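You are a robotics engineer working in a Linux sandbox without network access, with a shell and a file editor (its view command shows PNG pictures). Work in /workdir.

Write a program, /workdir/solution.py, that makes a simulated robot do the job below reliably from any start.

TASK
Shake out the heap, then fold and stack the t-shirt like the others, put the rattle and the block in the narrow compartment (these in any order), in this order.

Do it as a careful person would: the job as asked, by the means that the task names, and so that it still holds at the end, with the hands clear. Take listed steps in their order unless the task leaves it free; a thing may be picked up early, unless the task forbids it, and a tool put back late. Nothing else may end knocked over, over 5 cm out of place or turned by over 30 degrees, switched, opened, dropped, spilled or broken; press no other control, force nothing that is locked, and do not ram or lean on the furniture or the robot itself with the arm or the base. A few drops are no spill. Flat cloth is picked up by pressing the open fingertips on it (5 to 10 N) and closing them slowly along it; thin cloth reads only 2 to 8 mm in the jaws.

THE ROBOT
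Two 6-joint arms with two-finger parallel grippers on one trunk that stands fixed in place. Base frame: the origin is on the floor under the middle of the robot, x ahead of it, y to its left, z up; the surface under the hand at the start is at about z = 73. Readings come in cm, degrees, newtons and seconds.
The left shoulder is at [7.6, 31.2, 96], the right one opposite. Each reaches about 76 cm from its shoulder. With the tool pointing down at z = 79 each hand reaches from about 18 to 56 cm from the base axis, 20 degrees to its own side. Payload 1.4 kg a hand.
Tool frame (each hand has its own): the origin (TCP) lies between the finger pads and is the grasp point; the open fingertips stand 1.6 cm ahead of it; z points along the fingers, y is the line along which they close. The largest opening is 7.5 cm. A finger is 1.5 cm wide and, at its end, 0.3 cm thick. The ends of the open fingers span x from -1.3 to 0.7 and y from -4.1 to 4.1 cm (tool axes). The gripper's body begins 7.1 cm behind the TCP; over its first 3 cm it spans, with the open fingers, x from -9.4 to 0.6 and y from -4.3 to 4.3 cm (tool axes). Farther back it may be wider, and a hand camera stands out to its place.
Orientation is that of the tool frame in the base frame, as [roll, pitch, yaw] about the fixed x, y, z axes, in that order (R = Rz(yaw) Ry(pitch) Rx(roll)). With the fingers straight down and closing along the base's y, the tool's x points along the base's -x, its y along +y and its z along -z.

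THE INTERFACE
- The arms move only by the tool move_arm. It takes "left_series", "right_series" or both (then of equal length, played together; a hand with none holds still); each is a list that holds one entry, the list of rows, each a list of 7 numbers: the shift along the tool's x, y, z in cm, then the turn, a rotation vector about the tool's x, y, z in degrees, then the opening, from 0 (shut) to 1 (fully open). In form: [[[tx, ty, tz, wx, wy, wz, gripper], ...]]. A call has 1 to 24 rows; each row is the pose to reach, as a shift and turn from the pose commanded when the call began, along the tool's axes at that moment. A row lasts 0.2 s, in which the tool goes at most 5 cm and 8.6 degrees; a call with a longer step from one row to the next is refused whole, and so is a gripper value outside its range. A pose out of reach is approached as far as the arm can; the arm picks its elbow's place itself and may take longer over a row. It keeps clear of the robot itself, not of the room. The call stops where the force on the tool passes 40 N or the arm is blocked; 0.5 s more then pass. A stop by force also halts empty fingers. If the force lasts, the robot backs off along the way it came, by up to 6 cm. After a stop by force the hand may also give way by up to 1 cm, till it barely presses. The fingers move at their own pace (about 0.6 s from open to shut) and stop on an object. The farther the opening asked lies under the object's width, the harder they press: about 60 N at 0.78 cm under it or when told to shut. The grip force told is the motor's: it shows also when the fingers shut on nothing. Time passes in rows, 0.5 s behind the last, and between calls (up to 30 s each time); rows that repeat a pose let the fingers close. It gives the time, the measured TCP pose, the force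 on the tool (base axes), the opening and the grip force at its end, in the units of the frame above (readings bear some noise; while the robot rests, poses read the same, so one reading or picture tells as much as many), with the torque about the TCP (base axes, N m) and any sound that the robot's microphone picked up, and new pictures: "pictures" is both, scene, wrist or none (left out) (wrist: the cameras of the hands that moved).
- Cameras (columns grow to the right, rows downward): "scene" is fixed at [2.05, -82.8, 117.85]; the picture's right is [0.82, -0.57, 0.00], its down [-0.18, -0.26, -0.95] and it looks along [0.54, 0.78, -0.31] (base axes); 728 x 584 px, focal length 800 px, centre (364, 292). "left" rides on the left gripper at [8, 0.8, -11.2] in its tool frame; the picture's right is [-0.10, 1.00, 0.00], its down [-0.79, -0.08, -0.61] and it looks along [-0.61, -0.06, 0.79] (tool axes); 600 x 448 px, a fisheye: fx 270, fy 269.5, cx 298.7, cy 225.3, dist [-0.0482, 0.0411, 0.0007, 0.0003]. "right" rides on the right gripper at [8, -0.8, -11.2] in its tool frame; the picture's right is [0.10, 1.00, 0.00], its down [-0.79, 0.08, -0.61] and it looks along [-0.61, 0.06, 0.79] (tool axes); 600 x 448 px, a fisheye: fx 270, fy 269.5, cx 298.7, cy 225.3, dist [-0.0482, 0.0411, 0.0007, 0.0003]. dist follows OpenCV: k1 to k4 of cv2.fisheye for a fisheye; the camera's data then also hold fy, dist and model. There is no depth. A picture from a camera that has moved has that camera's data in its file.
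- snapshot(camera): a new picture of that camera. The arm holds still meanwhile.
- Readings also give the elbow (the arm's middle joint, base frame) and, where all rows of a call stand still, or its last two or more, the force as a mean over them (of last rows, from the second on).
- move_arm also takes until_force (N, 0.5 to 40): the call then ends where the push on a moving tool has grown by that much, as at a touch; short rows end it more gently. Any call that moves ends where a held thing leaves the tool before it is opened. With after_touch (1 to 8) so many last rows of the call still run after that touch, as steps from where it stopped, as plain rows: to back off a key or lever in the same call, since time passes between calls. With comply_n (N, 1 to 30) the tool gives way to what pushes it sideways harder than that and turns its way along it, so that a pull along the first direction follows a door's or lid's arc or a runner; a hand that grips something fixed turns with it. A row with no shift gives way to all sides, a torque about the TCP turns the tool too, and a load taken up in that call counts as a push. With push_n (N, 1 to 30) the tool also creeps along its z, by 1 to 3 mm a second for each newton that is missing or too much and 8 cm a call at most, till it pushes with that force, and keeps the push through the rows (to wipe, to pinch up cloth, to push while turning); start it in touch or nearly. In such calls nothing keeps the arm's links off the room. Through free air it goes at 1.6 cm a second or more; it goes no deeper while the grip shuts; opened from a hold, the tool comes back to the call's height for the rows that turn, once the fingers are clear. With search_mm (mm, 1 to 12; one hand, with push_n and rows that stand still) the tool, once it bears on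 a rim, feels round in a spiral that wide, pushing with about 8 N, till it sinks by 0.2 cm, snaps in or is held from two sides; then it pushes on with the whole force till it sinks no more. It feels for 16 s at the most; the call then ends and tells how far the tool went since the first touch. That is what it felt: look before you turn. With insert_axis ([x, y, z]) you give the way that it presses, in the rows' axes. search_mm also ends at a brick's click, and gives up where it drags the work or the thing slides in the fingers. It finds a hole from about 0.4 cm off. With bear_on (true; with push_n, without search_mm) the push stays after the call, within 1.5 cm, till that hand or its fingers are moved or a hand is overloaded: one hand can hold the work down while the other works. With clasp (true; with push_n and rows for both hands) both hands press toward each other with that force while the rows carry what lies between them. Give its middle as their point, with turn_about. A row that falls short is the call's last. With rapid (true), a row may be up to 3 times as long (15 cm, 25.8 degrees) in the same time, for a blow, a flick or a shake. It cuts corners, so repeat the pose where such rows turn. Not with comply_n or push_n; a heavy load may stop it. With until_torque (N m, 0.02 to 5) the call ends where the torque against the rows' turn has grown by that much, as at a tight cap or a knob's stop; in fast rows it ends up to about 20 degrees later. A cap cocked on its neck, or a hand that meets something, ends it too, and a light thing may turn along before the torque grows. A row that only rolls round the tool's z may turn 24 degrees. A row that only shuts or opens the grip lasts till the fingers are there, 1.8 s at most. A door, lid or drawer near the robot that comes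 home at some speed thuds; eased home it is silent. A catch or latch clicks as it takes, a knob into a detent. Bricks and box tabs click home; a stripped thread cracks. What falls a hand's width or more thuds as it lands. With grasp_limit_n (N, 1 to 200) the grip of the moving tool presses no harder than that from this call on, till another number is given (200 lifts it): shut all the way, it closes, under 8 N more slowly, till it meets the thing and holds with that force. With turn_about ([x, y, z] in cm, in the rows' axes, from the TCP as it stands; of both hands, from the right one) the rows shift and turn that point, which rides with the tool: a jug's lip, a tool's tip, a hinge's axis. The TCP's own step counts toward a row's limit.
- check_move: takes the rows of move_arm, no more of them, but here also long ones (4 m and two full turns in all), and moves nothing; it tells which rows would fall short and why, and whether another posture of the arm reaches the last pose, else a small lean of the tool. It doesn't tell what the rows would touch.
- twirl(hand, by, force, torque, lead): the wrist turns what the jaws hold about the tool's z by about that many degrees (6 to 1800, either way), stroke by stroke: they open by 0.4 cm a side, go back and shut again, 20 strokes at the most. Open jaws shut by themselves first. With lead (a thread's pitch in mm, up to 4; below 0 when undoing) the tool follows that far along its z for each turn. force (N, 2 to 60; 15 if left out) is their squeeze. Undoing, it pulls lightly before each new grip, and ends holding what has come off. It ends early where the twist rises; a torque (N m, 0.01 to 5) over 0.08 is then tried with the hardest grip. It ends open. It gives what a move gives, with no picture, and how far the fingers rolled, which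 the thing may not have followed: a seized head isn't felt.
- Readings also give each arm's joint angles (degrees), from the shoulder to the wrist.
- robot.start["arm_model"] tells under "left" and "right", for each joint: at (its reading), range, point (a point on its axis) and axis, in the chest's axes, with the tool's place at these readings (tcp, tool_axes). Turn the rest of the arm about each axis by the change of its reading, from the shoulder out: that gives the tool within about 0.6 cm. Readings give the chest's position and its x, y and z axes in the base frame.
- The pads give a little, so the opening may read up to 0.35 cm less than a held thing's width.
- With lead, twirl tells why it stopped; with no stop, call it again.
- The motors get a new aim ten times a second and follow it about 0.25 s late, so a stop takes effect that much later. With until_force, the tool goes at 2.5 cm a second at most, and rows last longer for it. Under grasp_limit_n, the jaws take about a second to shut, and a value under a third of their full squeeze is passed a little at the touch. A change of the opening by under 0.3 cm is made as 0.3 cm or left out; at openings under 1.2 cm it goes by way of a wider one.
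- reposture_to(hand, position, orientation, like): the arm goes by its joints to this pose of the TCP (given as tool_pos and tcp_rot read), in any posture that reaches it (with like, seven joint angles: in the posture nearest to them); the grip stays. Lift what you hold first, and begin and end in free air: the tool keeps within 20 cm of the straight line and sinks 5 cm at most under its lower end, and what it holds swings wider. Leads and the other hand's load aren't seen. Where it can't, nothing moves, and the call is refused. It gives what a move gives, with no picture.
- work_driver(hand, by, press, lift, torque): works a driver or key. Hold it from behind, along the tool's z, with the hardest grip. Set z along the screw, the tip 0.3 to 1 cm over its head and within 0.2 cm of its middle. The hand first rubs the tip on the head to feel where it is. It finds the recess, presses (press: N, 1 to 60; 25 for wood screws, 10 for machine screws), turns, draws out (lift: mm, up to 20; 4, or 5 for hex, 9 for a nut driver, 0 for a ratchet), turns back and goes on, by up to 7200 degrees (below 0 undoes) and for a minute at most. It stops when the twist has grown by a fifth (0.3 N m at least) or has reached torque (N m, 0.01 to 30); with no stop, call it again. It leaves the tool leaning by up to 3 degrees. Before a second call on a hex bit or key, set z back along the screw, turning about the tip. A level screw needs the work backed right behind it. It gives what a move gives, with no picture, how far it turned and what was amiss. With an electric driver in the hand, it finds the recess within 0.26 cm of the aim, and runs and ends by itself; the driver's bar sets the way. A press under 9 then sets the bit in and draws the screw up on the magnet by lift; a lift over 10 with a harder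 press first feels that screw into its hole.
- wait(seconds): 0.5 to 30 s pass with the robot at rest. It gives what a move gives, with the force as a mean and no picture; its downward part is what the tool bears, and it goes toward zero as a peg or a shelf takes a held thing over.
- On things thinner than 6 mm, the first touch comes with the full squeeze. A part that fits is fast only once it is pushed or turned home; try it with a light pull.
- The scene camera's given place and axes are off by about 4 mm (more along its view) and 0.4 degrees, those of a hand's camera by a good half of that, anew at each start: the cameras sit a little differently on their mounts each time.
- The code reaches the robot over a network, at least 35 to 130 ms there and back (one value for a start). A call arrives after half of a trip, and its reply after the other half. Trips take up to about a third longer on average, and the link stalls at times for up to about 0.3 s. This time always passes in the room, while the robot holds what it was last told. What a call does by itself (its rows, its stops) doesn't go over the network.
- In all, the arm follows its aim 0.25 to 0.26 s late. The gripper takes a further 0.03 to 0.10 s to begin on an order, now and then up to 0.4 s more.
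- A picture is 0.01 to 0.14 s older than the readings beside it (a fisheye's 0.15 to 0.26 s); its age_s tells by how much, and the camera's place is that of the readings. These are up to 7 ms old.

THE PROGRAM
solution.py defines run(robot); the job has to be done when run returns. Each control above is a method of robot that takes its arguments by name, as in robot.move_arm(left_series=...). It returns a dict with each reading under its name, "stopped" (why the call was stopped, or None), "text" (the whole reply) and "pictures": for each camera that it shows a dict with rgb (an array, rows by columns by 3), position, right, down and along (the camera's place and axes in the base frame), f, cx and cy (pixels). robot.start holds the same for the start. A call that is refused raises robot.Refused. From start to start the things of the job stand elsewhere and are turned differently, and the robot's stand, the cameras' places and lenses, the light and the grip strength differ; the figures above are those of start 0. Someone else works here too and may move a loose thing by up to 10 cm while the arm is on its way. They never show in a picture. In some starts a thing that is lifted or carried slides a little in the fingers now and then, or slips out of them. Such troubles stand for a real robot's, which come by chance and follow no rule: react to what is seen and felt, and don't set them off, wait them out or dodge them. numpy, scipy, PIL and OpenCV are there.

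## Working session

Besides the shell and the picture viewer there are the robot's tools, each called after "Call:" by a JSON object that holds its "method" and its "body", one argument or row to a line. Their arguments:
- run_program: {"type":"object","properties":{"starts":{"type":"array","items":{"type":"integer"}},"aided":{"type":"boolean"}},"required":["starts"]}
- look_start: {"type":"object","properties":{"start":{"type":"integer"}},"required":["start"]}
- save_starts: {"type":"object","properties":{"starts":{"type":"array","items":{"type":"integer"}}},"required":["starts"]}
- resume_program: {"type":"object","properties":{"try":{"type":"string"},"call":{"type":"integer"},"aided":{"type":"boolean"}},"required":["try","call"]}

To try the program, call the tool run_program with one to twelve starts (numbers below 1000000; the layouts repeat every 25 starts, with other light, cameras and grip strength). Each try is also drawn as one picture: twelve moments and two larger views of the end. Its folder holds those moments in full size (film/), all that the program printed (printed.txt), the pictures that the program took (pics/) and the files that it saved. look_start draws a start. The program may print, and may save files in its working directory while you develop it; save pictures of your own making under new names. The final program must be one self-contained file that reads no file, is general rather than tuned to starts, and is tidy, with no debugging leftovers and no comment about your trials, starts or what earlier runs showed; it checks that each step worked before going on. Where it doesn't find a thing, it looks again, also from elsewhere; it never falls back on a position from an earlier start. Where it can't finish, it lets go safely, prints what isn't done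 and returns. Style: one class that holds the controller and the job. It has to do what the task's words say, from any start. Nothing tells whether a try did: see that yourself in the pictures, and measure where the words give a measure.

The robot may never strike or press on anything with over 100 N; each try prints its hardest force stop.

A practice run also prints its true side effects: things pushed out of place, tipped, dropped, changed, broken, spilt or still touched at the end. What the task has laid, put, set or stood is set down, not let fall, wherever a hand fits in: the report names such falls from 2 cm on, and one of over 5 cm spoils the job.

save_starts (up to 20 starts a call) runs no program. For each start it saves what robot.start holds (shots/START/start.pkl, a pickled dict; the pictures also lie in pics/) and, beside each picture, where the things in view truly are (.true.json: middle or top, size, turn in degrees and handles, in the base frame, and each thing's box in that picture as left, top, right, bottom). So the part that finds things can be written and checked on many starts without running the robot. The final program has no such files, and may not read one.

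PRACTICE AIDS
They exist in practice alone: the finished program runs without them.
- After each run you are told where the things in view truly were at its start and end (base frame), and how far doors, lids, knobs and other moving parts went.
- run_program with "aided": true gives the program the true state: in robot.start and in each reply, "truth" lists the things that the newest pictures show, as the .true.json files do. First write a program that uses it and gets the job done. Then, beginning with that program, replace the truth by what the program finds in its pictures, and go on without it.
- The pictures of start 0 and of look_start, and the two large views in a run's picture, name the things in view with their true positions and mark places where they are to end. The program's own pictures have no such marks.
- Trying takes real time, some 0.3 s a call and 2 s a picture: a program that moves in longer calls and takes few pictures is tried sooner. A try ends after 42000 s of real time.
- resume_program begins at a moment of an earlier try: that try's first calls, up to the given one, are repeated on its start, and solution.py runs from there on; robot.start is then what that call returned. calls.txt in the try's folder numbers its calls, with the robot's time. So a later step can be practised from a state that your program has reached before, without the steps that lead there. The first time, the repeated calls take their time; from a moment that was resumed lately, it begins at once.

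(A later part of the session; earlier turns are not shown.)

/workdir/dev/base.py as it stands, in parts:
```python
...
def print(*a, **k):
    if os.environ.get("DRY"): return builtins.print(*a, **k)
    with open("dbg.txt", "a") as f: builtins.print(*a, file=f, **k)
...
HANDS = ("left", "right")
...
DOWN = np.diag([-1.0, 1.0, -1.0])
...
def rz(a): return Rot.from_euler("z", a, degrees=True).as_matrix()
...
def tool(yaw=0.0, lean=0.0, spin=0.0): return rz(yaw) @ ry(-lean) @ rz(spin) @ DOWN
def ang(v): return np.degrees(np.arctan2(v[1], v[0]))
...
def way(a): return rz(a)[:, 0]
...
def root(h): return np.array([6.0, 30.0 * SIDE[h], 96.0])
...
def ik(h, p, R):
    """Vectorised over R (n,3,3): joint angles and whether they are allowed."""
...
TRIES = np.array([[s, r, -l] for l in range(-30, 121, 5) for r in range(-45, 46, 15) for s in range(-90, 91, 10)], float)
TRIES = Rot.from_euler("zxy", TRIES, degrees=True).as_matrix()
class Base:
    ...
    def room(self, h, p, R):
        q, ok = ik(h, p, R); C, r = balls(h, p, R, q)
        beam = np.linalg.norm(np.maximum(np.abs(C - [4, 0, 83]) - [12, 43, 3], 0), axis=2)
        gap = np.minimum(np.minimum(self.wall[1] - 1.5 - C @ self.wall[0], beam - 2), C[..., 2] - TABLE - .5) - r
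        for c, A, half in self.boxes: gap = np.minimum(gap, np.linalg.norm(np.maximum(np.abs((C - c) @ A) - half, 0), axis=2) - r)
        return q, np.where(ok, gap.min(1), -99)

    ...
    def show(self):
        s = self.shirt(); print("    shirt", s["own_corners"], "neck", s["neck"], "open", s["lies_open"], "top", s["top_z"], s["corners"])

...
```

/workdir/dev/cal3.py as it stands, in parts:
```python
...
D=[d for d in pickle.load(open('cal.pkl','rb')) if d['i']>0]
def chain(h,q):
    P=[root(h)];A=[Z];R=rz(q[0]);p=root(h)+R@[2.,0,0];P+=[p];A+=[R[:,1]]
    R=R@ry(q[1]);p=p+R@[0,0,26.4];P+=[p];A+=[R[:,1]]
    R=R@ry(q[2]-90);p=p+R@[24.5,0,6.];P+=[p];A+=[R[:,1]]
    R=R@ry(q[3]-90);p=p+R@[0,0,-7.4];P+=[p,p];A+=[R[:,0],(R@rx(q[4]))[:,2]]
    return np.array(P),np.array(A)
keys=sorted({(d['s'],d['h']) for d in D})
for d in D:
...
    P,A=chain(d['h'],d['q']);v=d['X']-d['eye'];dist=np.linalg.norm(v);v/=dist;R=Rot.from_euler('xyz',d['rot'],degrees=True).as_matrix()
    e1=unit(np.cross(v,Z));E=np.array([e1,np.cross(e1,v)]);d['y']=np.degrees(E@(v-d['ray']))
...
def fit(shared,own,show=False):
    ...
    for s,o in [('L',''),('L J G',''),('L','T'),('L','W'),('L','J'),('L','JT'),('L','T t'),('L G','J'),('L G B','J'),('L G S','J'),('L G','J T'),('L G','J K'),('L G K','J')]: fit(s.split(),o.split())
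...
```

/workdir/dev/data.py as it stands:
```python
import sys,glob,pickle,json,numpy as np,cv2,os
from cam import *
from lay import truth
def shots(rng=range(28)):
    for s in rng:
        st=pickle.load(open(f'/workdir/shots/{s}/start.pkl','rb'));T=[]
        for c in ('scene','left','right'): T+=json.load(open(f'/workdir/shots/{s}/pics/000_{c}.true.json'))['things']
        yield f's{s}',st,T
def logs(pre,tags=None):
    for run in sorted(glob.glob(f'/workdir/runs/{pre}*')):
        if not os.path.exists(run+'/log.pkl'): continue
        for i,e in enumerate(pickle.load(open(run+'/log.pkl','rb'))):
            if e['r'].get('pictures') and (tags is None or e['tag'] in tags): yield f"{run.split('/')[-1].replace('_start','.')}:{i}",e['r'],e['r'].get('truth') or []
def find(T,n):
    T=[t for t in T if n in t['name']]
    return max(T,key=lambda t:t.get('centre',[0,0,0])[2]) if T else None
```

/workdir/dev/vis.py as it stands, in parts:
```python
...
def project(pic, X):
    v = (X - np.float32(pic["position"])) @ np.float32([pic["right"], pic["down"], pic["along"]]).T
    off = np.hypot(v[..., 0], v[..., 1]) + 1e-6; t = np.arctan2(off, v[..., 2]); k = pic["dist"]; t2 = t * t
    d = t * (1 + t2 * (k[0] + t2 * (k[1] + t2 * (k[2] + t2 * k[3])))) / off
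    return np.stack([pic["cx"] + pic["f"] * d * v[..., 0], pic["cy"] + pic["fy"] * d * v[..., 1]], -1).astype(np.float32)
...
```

```bash
cd /workdir/dev; python - <<'E'
s=open('cal3.py').read()
s=s.replace("for d in D:\n    P,A=chain","for d in D:\n    if d['h']=='left': d['q']=d['q']*[-1,1,1,1,-1,-1]+[0,0,0,0,180,0];d['qb']=d['qb']*[-1,1,1,1,-1,-1]+[0,0,0,0,180,0]\n    q=ik(d['h'],d['p'],Rot.from_euler('xyz',d['rot'],degrees=True).as_matrix()[None])[0][0]\n    d['raw']=d['q'];d['qb']=d['qb']-d['q']+q;d['q']=q\n    P,A=chain")
s+="    print(D[20]['h'],D[20]['raw'],D[20]['q'],D[-1]['raw'],D[-1]['q'])\n"
open('cal3.py','w').write(s)
E
python cal3.py | cut -c1-270
```

```text
['L'] [] res deg med 2.11 p90 3.73 shared [-0.66  0.03  1.   -0.02 -0.27  0.3 ] own sd [] mean []
['L', 'J', 'G'] [] res deg med 1.93 p90 3.74 shared [-0.83  0.35  1.14 -0.46 -0.31  0.53  0.76  1.56 -5.65  2.41 -0.28  0.58 -0.03  0.63  0.04  0.94] own sd [] mean []
['L'] ['T'] res deg med 0.91 p90 2.89 shared [-0.51 -0.04  0.77 -0.52 -0.3  -0.4 ] own sd [1.26 2.24 2.52] mean [-0.38  0.83 -0.51]
['L'] ['W'] res deg med 0.52 p90 1.14 shared [-0.6   0.05  0.75 -1.05 -0.33 -0.39] own sd [1.61 3.   1.38] mean [0.11 1.49 0.32]
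['L'] ['J'] res deg med 0.36 p90 0.89 shared [-0.55 -0.09  0.61 -1.15 -0.57 -0.74] own sd [0.84 1.37 1.48 2.62 1.02 1.78] mean [-0.23  0.37 -0.12  0.88  0.36  0.5 ]
['L'] ['JT'] res deg med 0.38 p90 0.91 shared [-0.58  0.    0.74 -1.06 -0.38 -0.41] own sd [0.87 1.06 1.06 1.06 1.31 1.88] mean [-0.44  0.45  0.45  0.45  0.41  0.81]
['L'] ['T', 't'] res deg med 0.78 p90 2.59 shared [-0.63 -0.17  0.92 -0.47 -0.89 -0.8 ] own sd [1.62 1.9  2.48 0.98 0.97 0.92] mean [-0.53  0.05 -0.38  0.72 -0.24 -0.67]
['L', 'G'] ['J'] res deg med 0.32 p90 0.86 shared [-0.61 -0.11  0.6  -1.19 -0.59 -0.68  0.06  0.1   0.32  0.7 ] own sd [0.86 1.42 1.55 2.63 1.03 1.79] mean [-0.26 -0.25 -0.64  0.92  0.38  0.49]
['L', 'G', 'B'] ['J'] res deg med 0.30 p90 0.85 shared [-0.59 -0.1   0.61 -1.16 -0.54 -0.65  0.05  0.12  0.24  0.76 -0.13  0.02  0.03 -0.    0.    0.06] own sd [0.83 1.32 1.4  2.55 1.02 1.8 ] mean [-0.24 -0.01 -0.85  0.94  0.35  0.46]
['L', 'G', 'S'] ['J'] res deg med 0.32 p90 0.85 shared [-0.61 -0.11  0.6  -1.18 -0.59 -0.67  0.06  0.14  0.17  0.71 -0.29 -0.83  0.13 -0.  ] own sd [0.86 1.43 1.57 2.63 1.03 1.8 ] mean [-0.25  0.05 -0.03  0.91  0.37  0.47]
['L', 'G'] ['J', 'T'] res deg med 0.28 p90 0.74 shared [-0.59 -0.12  0.63 -1.11 -0.62 -0.69  0.04  0.07  0.3   0.62] own sd [0.79 1.4  1.54 2.66 1.06 2.26 0.42 0.31 2.87] mean [-0.21 -0.12 -0.34  0.79  0.39  0.44  0.08 -0.19 -0.01]
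['L', 'G'] ['J', 'K'] res deg med 0.24 p90 0.56 shared [-0.62 -0.07  0.63 -1.14 -0.52 -0.73  0.1   0.02  0.44  0.85] own sd [0.73 1.47 1.59 1.97 0.94 1.86 0.74 1.1  0.5  0.65 0.32 0.47] mean [-0.24 -0.26 -0.56  0.81  0.39  0.49 -0.29 -0.22  0.39  0.24  0.04 -0.16]
['L', 'G', 'K'] ['J'] res deg med 0.31 p90 0.82 shared [-0.56 -0.08  0.64 -1.1  -0.54 -0.62  0.17 -0.    0.44  0.6  -0.28 -0.51  0.42  0.27 -0.1  -0.15] own sd [0.84 1.38 1.43 2.54 1.02 1.8 ] mean [-0.27 -0.71 -0.57  0.94  0.36  0.5 ]
right [ -0.2 -25.  136.4  42.8  63.9   5.2] [ -0.3  -24.93 136.43  42.77  26.12  -5.11] [ 19.2   8.7 106.6  30.4  53.1  23.9] [ 19.19   8.68 106.67  30.34  36.88 -23.94]
```

```bash
cd /workdir/dev; cat > cal4.py <<'E'
from cal3 import *
for d in D:
    d['KT']=d['JT']*np.radians(d['q']-[0,30,90,45,0,0])
    for n in (1,2): d[f'C{n}']=np.hstack([d['J']*np.cos(n*np.radians(d['q'])),d['J']*np.sin(n*np.radians(d['q']))])*.3
for s,o in [('L G','JT'),('L G','J G'),('L G','J w'),('L G','J t'),('L G','J C1'),('L G','J C2'),('L G','J G K')]: fit(s.split(),o.split())
x,r=fit(['L','G'],['J'])
for n in ('heap','block','rattle','heart'):
    k=[i for i,d in enumerate(D) if d['name']==n];e=r[k]*np.radians([D[i]['dist'] for i in k]);print(n,np.median(r[k]).round(2),'cm',np.percentile(e,[50,90]))
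for k,v in zip(keys,x[10:].reshape(len(keys),-1)):
    out=[]
    for rr,l in ((25,0),(42,15),(62,40)):
        p=root(k[1])+[rr,0,-21];q=ik(k[1],p,tool(0,l)[None])[0][0];P,A=chain(k[1],q);out.append((np.radians(v)@np.cross(A,p-P)).round(1))
    print(k,v.round(1),*out)
E
python cal4.py | cut -c1-200
```

```text
['L', 'G'] ['JT'] res deg med 0.36 p90 0.85 shared [-0.56  0.02  0.63 -1.07 -0.36 -0.5   0.03 -0.01  0.44  0.59] own sd [0.88 1.06 1.06 1.06 1.28 1.87] mean [-0.42  0.33  0.33  0.33  0.39  0.76]
['L', 'G'] ['J', 'G'] res deg med 0.27 p90 0.66 shared [-0.61 -0.08  0.6  -1.19 -0.59 -0.73  0.02  0.14  0.25  0.68] own sd [0.82 2.52 2.32 2.75 1.09 1.8  0.14 0.14 0.31 0.88] mean [-0.25  0.04 -0.96 
['L', 'G'] ['J', 'w'] res deg med 0.21 p90 0.48 shared [-0.61  0.05  0.73 -1.06 -0.14 -0.47  0.08  0.03  0.43  0.96] own sd [0.54 0.64 0.8  2.61 1.12 1.94 1.09 0.52 0.47] mean [-0.28 -0.73  0.65  0.54
['L', 'G'] ['J', 't'] res deg med 0.26 p90 0.64 shared [-0.61 -0.19  0.67 -1.06 -0.7  -0.56  0.03  0.01  0.23  0.17] own sd [0.72 0.86 1.08 2.58 1.07 1.83 0.34 0.35 0.59] mean [-0.35  0.24  0.18  0.4 
['L', 'G'] ['J', 'C1'] res deg med 0.22 p90 0.53 shared [-0.62 -0.06  0.64 -1.15 -0.54 -0.71  0.06  0.03  0.39  0.8 ] own sd [0.75 1.69 1.61 2.05 0.97 1.85 1.08 1.1  1.15 1.67 0.96 1.41 2.16 2.93 1.12
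['L', 'G'] ['J', 'C2'] res deg med 0.21 p90 0.53 shared [-0.62 -0.06  0.64 -1.16 -0.53 -0.73  0.06  0.02  0.46  0.88] own sd [0.76 1.72 1.48 1.99 1.05 1.82 0.71 1.13 0.94 1.33 0.96 1.01 1.39 2.01 0.84
['L', 'G'] ['J', 'G', 'K'] res deg med 0.22 p90 0.52 shared [-0.61 -0.06  0.63 -1.13 -0.51 -0.69  0.11  0.03  0.35  1.19] own sd [0.72 0.73 1.61 2.24 0.95 1.84 0.13 0.23 0.38 1.47 0.76 1.84 0.49 0.86 
['L', 'G'] ['J'] res deg med 0.32 p90 0.86 shared [-0.61 -0.11  0.6  -1.19 -0.59 -0.68  0.06  0.1   0.32  0.7 ] own sd [0.86 1.42 1.55 2.63 1.03 1.79] mean [-0.26 -0.25 -0.64  0.92  0.38  0.49]
heap 0.39 cm [0.39 0.94]
block 0.29 cm [0.29 0.58]
rattle 0.26 cm [0.25 0.6 ]
heart 0.61 cm [0.46 0.95]
(0, 'left') [-1.2 -1.8  0.7 -3.   1.6 -0.4] [ 1.4 -0.   0.4] [ 1.5 -0.4  1.1] [ 1.4 -0.8  2.1]
(0, 'right') [-1.2  3.1 -4.1  6.   0.5  1.1] [-0.5 -0.5 -0. ] [-0.8 -0.8 -0.8] [-1.2 -1.3 -2. ]
(1, 'left') [-0.3  1.  -2.8  3.6  0.9  0.3] [0.3 0.1 0.4] [0.1 0.  0.3] [-0.2 -0.1 -0. ]
(1, 'right') [-1.3 -1.4  0.8 -1.7  1.8 -1. ] [0.7 0.  0.3] [ 0.7 -0.4  0.7] [ 0.8 -0.8  1.4]
(3, 'left') [ 1.4 -0.4 -1.6  1.5 -1.3  5.7] [ 0.8 -0.2  0.6] [0.7 0.2 0.9] [0.5 0.7 1.1]
(3, 'right') [-0.4  2.  -2.5  2.8 -1.2  1.4] [-0.  -0.7 -0.1] [-0.2 -0.8 -0.6] [-0.5 -0.9 -1.2]
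(4, 'left') [ 1.2 -1.4  0.4  1.  -1.1  2.1] [-0.2  0.   0.6] [-0.2  0.4  0.8] [-0.1  0.8  1. ]
(4, 'right') [-0.7 -2.3  1.5 -1.9  1.  -2. ] [0.5 0.1 0.5] [ 0.6 -0.1  1.1] [ 0.7 -0.3  1.9]
(6, 'left') [ 0.6  1.3 -2.3  4.5  1.6  0.5] [-0.6  0.7  0.3] [-0.8  0.9 -0.2] [-0.9  1.1 -0.8]
(6, 'right') [-0.6 -0.6  0.   1.4  0.7  1.9] [-0.4 -0.2  0.4] [-0.4 -0.3  0.4] [-0.3 -0.5  0.3]
(8, 'left') [ 1.3 -0.1 -1.1  0.  -2.1  2.2] [ 0.9 -0.2  0.2] [0.8 0.2 0.5] [0.6 0.6 0.8]
(8, 'right') [ 0.2 -0.1 -0.8  0.2 -0.1  2.6] [ 0.5 -0.1  0.2] [ 0.5 -0.1  0.3] [ 0.4 -0.   0.5]
(9, 'left') [ 0.6 -0.2 -1.4  3.3  0.9 -2.7] [-0.2  0.7  0.6] [-0.4  0.9  0.5] [-0.4  1.1  0.4]
(9, 'right') [-0.9  1.  -2.6  4.9  0.2  1.4] [-0.5 -0.5  0.4] [-0.7 -0.7  0.1] [-0.8 -1.1 -0.5]
(10, 'left') [-0.9 -1.  -0.  -1.8  1.4 -1.1] [1.1 0.1 0.2] [ 1.1 -0.2  0.7] [ 1.  -0.5  1.4]
(10, 'right') [-0.8 -1.2  0.  -0.2  1.1 -1.6] [0.5 0.1 0.4] [ 0.5 -0.2  0.8] [ 0.5 -0.5  1.2]
(16, 'left') [-0.  -0.4 -0.7 -0.1  0.7  0.5] [0.7 0.1 0.3] [0.7 0.1 0.6] [0.6 0.1 0.9]
(16, 'right') [-0.7  0.3 -0.2  1.2  0.8  0.4] [-0.4 -0.1  0. ] [-0.5 -0.3 -0.2] [-0.4 -0.6 -0.4]
(19, 'left') [ 1.  -0.6  0.   1.  -0.5  0.3] [-0.2  0.3  0.3] [-0.2  0.5  0.4] [-0.1  0.9  0.5]
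(19, 'right') [-0.7 -1.7  0.7 -0.8  1.3 -1.9] [0.4 0.3 0.5] [0.4 0.1 0.9] [ 0.5 -0.2  1.5]
(24, 'left') [ 0.1 -0.4  0.2 -1.3 -0.4  0.9] [ 0.6 -0.2  0. ] [ 0.6 -0.1  0.3] [ 0.5 -0.1  0.6]
(24, 'right') [-0.3 -0.8  0.6  1.  -0.4  0.4] [-0.6 -0.3  0.3] [-0.5 -0.4  0.3] [-0.4 -0.5  0.3]
(25, 'left') [-0.8 -2.6  2.5 -4.4  1.  -0.9] [0.9 0.  0.3] [ 1.1 -0.2  1. ] [ 1.2 -0.5  2.1]
(25, 'right') [-1.7  2.4 -2.7  5.   0.6  1.6] [-0.9 -0.7 -0.1] [-1.1 -1.2 -0.8] [-1.3 -1.8 -1.9]
```

```bash
cd /workdir/dev; grep -n "push_n\|until_force" *.py | cut -c1-220; ls ../runs | cut -c1-3 | uniq -c | tr '\n' ' '; grep -h -A3 "press\|push" ../runs/00[3-5]*/dbg.txt ../runs/00[1-4]*/printed.txt 2>/dev/null | cut -c1-220 | head -50
```

```text
      1 003       1 004       1 005       2 006       8 007       8 008      12 009       8 010      12 011      12 012      12 013      12 014      12 015      12 016      12 017      12 018      12 019 
```

```bash
cd /workdir/dev; cat > cal4.py <<'E'
from cal3 import *
x,r=fit(['L','G'],['J','w'])
O=[]
for k,v in zip(keys,x[10:].reshape(len(keys),-1)):
    out=[]
    for rr,l in ((25,0),(42,0),(42,15),(62,40)):
        p=root(k[1])+[rr,0,-21];q=ik(k[1],p,tool(0,l)[None])[0][0];P,A=chain(k[1],q);out.append((np.radians(v[:6])@np.cross(A,p-P)+v[6:]).round(1))
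    O.append(out)
    if k[0] in (0,25,9,4): print(k,v.round(1),*out)
print(np.mean(O,0),np.std(O,0))
st=pickle.load(open('/workdir/shots/0/start.pkl','rb'))
for h in HANDS: print([j['range'] for j in st['arm_model'][h]['joints']] if 'joints' in st['arm_model'][h] else st['arm_model'][h])
E
python cal4.py | cut -c1-250
```

```text
['L', 'G'] ['J', 'w'] res deg med 0.21 p90 0.48 shared [-0.61  0.05  0.73 -1.06 -0.14 -0.47  0.08  0.03  0.43  0.96] own sd [0.54 0.64 0.8  2.61 1.12 1.94 1.09 0.52 0.47] mean [-0.28 -0.73  0.65  0.54  0.35  0.56  0.61  0.18  0.2 ]
(0, 'left') [-0.7 -0.9  0.4 -3.8  1.4 -0.4 -1.4  0.   0.5] [0.2 0.2 0.5] [ 0.3 -0.   0.8] [ 0.3 -0.   1.1] [ 0.1 -0.2  2.1]
(0, 'right') [-0.7 -0.6 -0.8  6.4  0.7  1.3  2.4  0.4 -0.9] [0.6 0.2 0. ] [ 0.5 -0.1  0.3] [ 0.5 -0.1 -0.4] [ 0.7 -0.3 -1.1]
(4, 'left') [ 0.4 -1.3  1.3  0.7 -1.3  2.3  1.   0.7  0.4] [0.2 0.3 0.7] [0.4 0.4 1. ] [0.3 0.4 0.8] [0.5 0.6 0.9]
(4, 'right') [-0.6 -1.1  1.5 -2.7  1.2 -2.2 -0.5  0.   0.4] [-0.2  0.3  0.3] [0.1 0.1 0.4] [-0.   0.1  0.6] [ 0.1 -0.2  1.1]
(9, 'left') [-0.5 -1.6  0.5  2.9  0.8 -2.3  1.2  0.8 -0.3] [0.2 1.  0.5] [0.3 0.8 0.9] [0.2 0.8 0.6] [0.5 0.7 0.5]
(9, 'right') [-0.9 -0.1  0.2  3.9 -0.   1.6  1.3  0.9  0.6] [-0.6  0.4  0.8] [-0.5  0.1  0.8] [-0.6  0.1  0.4] [-0.3 -0.2 -0.4]
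(25, 'left') [ 0.  -1.5  0.9 -3.9  1.3 -1.  -1.4 -0.6  0.2] [ 0.1 -0.2  0.3] [ 0.2 -0.2  0.6] [ 0.2 -0.2  1. ] [ 0.1 -0.2  2. ]
(25, 'right') [-0.6 -0.6  0.4  5.1  0.4  1.2  2.2  0.2 -0.4] [-0.  -0.1  0.2] [ 0.  -0.3  0.3] [-0.  -0.3 -0.3] [ 0.3 -0.5 -1.1]
[[ 0.14  0.12  0.41]
 [ 0.25  0.02  0.55]
 [ 0.19  0.02  0.45]
 [ 0.33 -0.07  0.45]] [[0.39 0.27 0.29]
 [0.36 0.26 0.29]
 [0.37 0.26 0.42]
 [0.35 0.38 0.89]]
{'at': [-35.34, 4.78, 0.0, 94.82, 79.74, 91.25, -35.07], 'range': [[-148.0, 173.0], [-88.0, 118.0], [0.0, 0.0], [2.0, 175.0], [-88.0, 88.0], [2.0, 178.0], [-118.0, 118.0]], 'point': [[6.0, 30.0, -4.09], [7.63, 31.15, 0.0], [7.63, 31.15, 0.0], [9.43, 
{'at': [38.42, 5.96, 0.0, 87.85, 85.61, 89.59, 38.52], 'range': [[-148.0, 173.0], [-88.0, 118.0], [0.0, 0.0], [2.0, 175.0], [-88.0, 88.0], [2.0, 178.0], [-118.0, 118.0]], 'point': [[6.0, -30.0, -4.09], [7.57, -28.76, 0.0], [7.57, -28.76, 0.0], [9.71,
```

```bash
cd /workdir/dev; python - <<'E'
from data import *
ims=[]
for s in (6,9,8,4):
    P=pickle.load(open(f'/workdir/runs/019_start{s}/log.pkl','rb'))[1]['r']['pictures']['scene'];c=project(P,np.array([14,-40,80.]));k=5
    x0,y0=int(max(0,c[0]-95)),int(c[1]-55);im=cv2.resize(P['rgb'][y0:y0+110,x0:x0+190],None,fx=k,fy=k,interpolation=cv2.INTER_CUBIC);im=(255*(im/255)**.6).astype(np.uint8)
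    for X in [(16,y,z) for y in(-43,-35,-25) for z in (80,86)]:
        p=(project(P,np.array(X,float))-[x0,y0])*k;cv2.circle(im,tuple(p.astype(int)),3,(255,0,0),-1)
    ims.append(im)
cv2.imwrite('/tmp/v.png',np.vstack([np.hstack(ims[:2]),np.hstack(ims[2:])])[...,::-1])
E
grep -h shirt ../runs/018_start{22,122,222}/dbg.txt | grep -o "top [0-9.]*" | tr '\n' ' '
```

```text
top 75.2 top 74.6 top 75.7 top 76.5 top 76.5 top 76.5 top 76.5 top 76.5 top 76.5 top 78.0 top 78.0 top 100.0 top 82.9 top 81.9 top 81.9 top 75.3 top 74.6 top 75.3 top 76.9 top 76.9 top 76.9 top 76.9 top 77.4 top 77.4 top 103.1 top 83.2 top 81.7 top 81.7 top 75.2 top 74.3 top 75.5 top 76.1 top 76.1 top 76.6 top 76.6 top 77.4 top 77.4 top 101.9 top 83.0 top 82.0 top 82.0 
```

View /tmp/v.png

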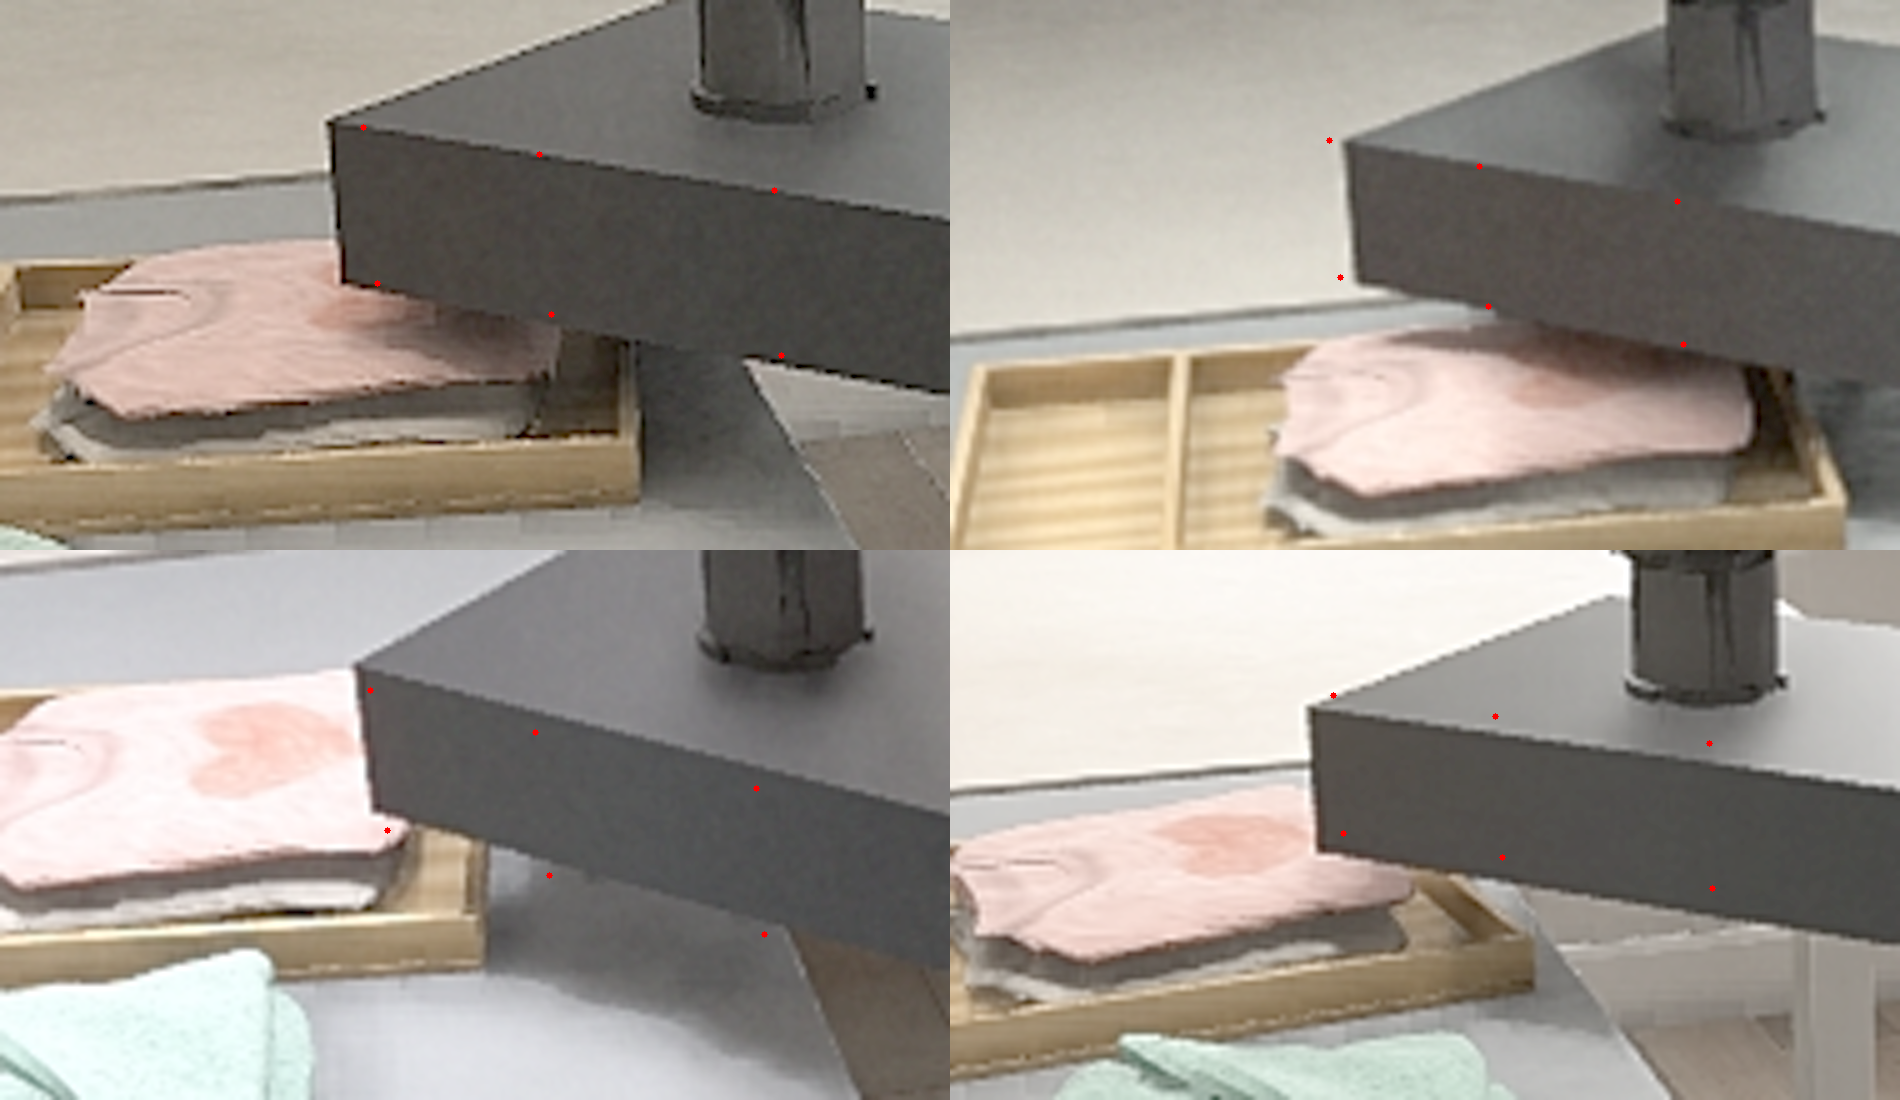

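```bash
cd /workdir/dev; python - <<'E'
from data import *
from base import rz,way,ang
ims=[]
for s,i in ((24,1),(16,2),(8,2)):
    L=pickle.load(open(f'/workdir/runs/019_start{s}/log.pkl','rb'));t=find(L[0]['r']['truth'],'green');c=np.array(t['centre']);a=ang(np.array(t['neck'])-c)+23
    P=L[i if s!=8 else 0]['r']['pictures']['right'];S=18;g=np.arange(16,-16,-1/S);X=np.stack([*np.meshgrid(g,g,indexing='ij'),np.full((len(g),)*2,-1.3)],-1)@rz(a).T+c
    im=cv2.remap(P['rgb'],project(P,X).astype(np.float32),None,cv2.INTER_CUBIC);px=lambda p:(int((16-p[1])*S),int((16-p[0])*S))
    for n,p in zip('0123N',t['own_corners']+[t['neck']]): cv2.putText(im,n,px((p-c)@rz(a)),0,.6,(255,0,0),2)
    for p,d,w in (([-4.8,9.6,0],130,1.7),([4,-9.3,0],175,2.25)): cv2.line(im,px(p+way(d)*w),px(p-way(d)*w),(0,0,255),2)
    ims.append(im)
cv2.imwrite('/tmp/v.png',np.hstack(ims)[...,::-1])
E
```

```text
(no output)
```

View /tmp/v.png

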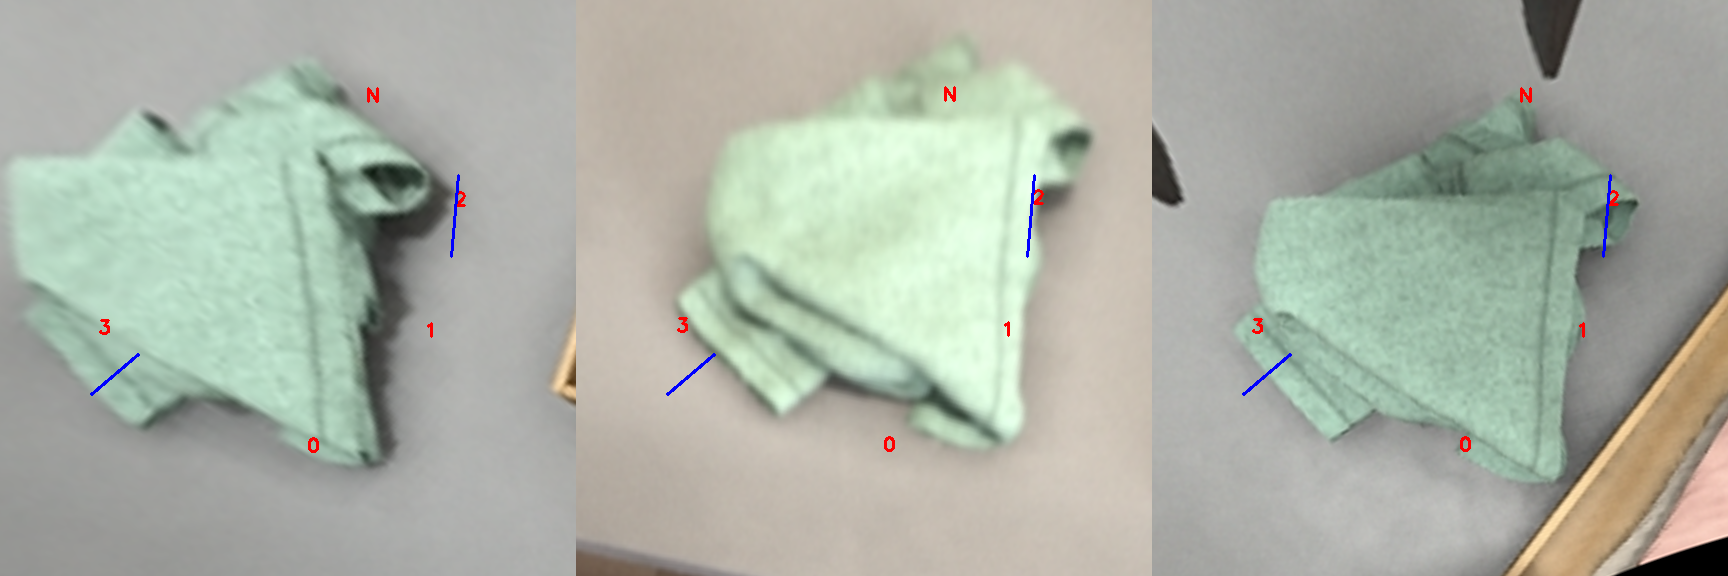

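```bash
cd /workdir/dev; cat > cal4.py <<'E'
from cal3 import *
for d in D:
    q=np.radians(d['q']);J=d['J'];s2=np.sin(q[1]);s3=np.sin(q[1]+q[2]-.24);sp=np.sin(q[1]+q[2]+q[3]-np.pi);sr=np.sin(q[4])
    d['H']=np.c_[J[:,1]*s2,J[:,1]*s3,J[:,2]*s3,J[:,3]*sp,J[:,4]*sr];d['I']=np.c_[J[:,1]*s2,J[:,3]*sp,J[:,4]*sr]
fit(['L','H'],['J','w']);fit(['L','I'],['J','w']);fit(['L'],['J','w'])
class B(Base):
    def __init__(s): s.wall=(way(0),300);s.boxes=[]
b=B()
for top,dz in ((44,-2.5),(64,0)):
  out=[]
  for a in range(0,91,15):
    ok=[]
    for r in np.arange(12,80,.5):
        Rs=np.array([tool(a+s,l) for s in (90,-90) for l in range(-40,top+1,4)]);p=root('right')+[r,0,-22.8+(dz==0)]-Rs@[-.3,0,1.6]
        if ((b.room('right',p,Rs)[1]>0)&ik('right',p+dz*Z,Rs)[1]&(b.room('right',p+6*Z,Rs)[1]>0)).any(): ok.append(r)
    out.append((a,min(ok),max(ok)))
  print(top,out)
for z in (75.5,80,90,97,102,110):
    print(z,max(r for r in np.arange(50,85,.5) if (b.room('right',np.array([6+r,-30,z]),TRIES@DOWN)[1]>0).any()),end='; ')
E
python cal4.py | cut -c1-260
```

```text
['L', 'H'] ['J', 'w'] res deg med 0.22 p90 0.48 shared [-0.6   0.01  0.71 -1.02 -0.24 -0.48  0.73 -0.6   0.83 -1.02 -0.57] own sd [0.53 0.64 0.85 2.63 1.12 1.94 1.1  0.51 0.48] mean [-0.28  0.21  0.19  0.36  0.35  0.57  0.64  0.14  0.31]
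['L', 'I'] ['J', 'w'] res deg med 0.21 p90 0.49 shared [-0.6   0.    0.72 -1.02 -0.26 -0.48  0.69 -0.98 -0.58] own sd [0.53 0.64 0.87 2.63 1.12 1.94 1.1  0.51 0.48] mean [-0.3  -0.27  0.98  0.3   0.35  0.58  0.61  0.15  0.37]
['L'] ['J', 'w'] res deg med 0.25 p90 0.55 shared [-0.6  -0.05  0.72 -1.01 -0.41 -0.61] own sd [0.58 0.73 0.82 2.63 1.11 1.94 1.12 0.52 0.49] mean [-0.3   0.31  0.31  0.61  0.33  0.56  0.28  0.2   0.19]
44 [(0, 17.5, 52.0), (15, 15.0, 55.0), (30, 12.0, 60.0), (45, 12.0, 63.0), (60, 12.0, 65.5), (75, 12.0, 67.0), (90, 12.0, 67.5)]
64 [(0, 17.5, 52.0), (15, 15.0, 55.0), (30, 12.0, 60.5), (45, 12.0, 65.0), (60, 12.0, 68.0), (75, 12.0, 70.0), (90, 12.0, 70.5)]
75.5 75.0; 80 76.0; 90 77.5; 97 77.5; 102 77.5; 110 76.5; 
```

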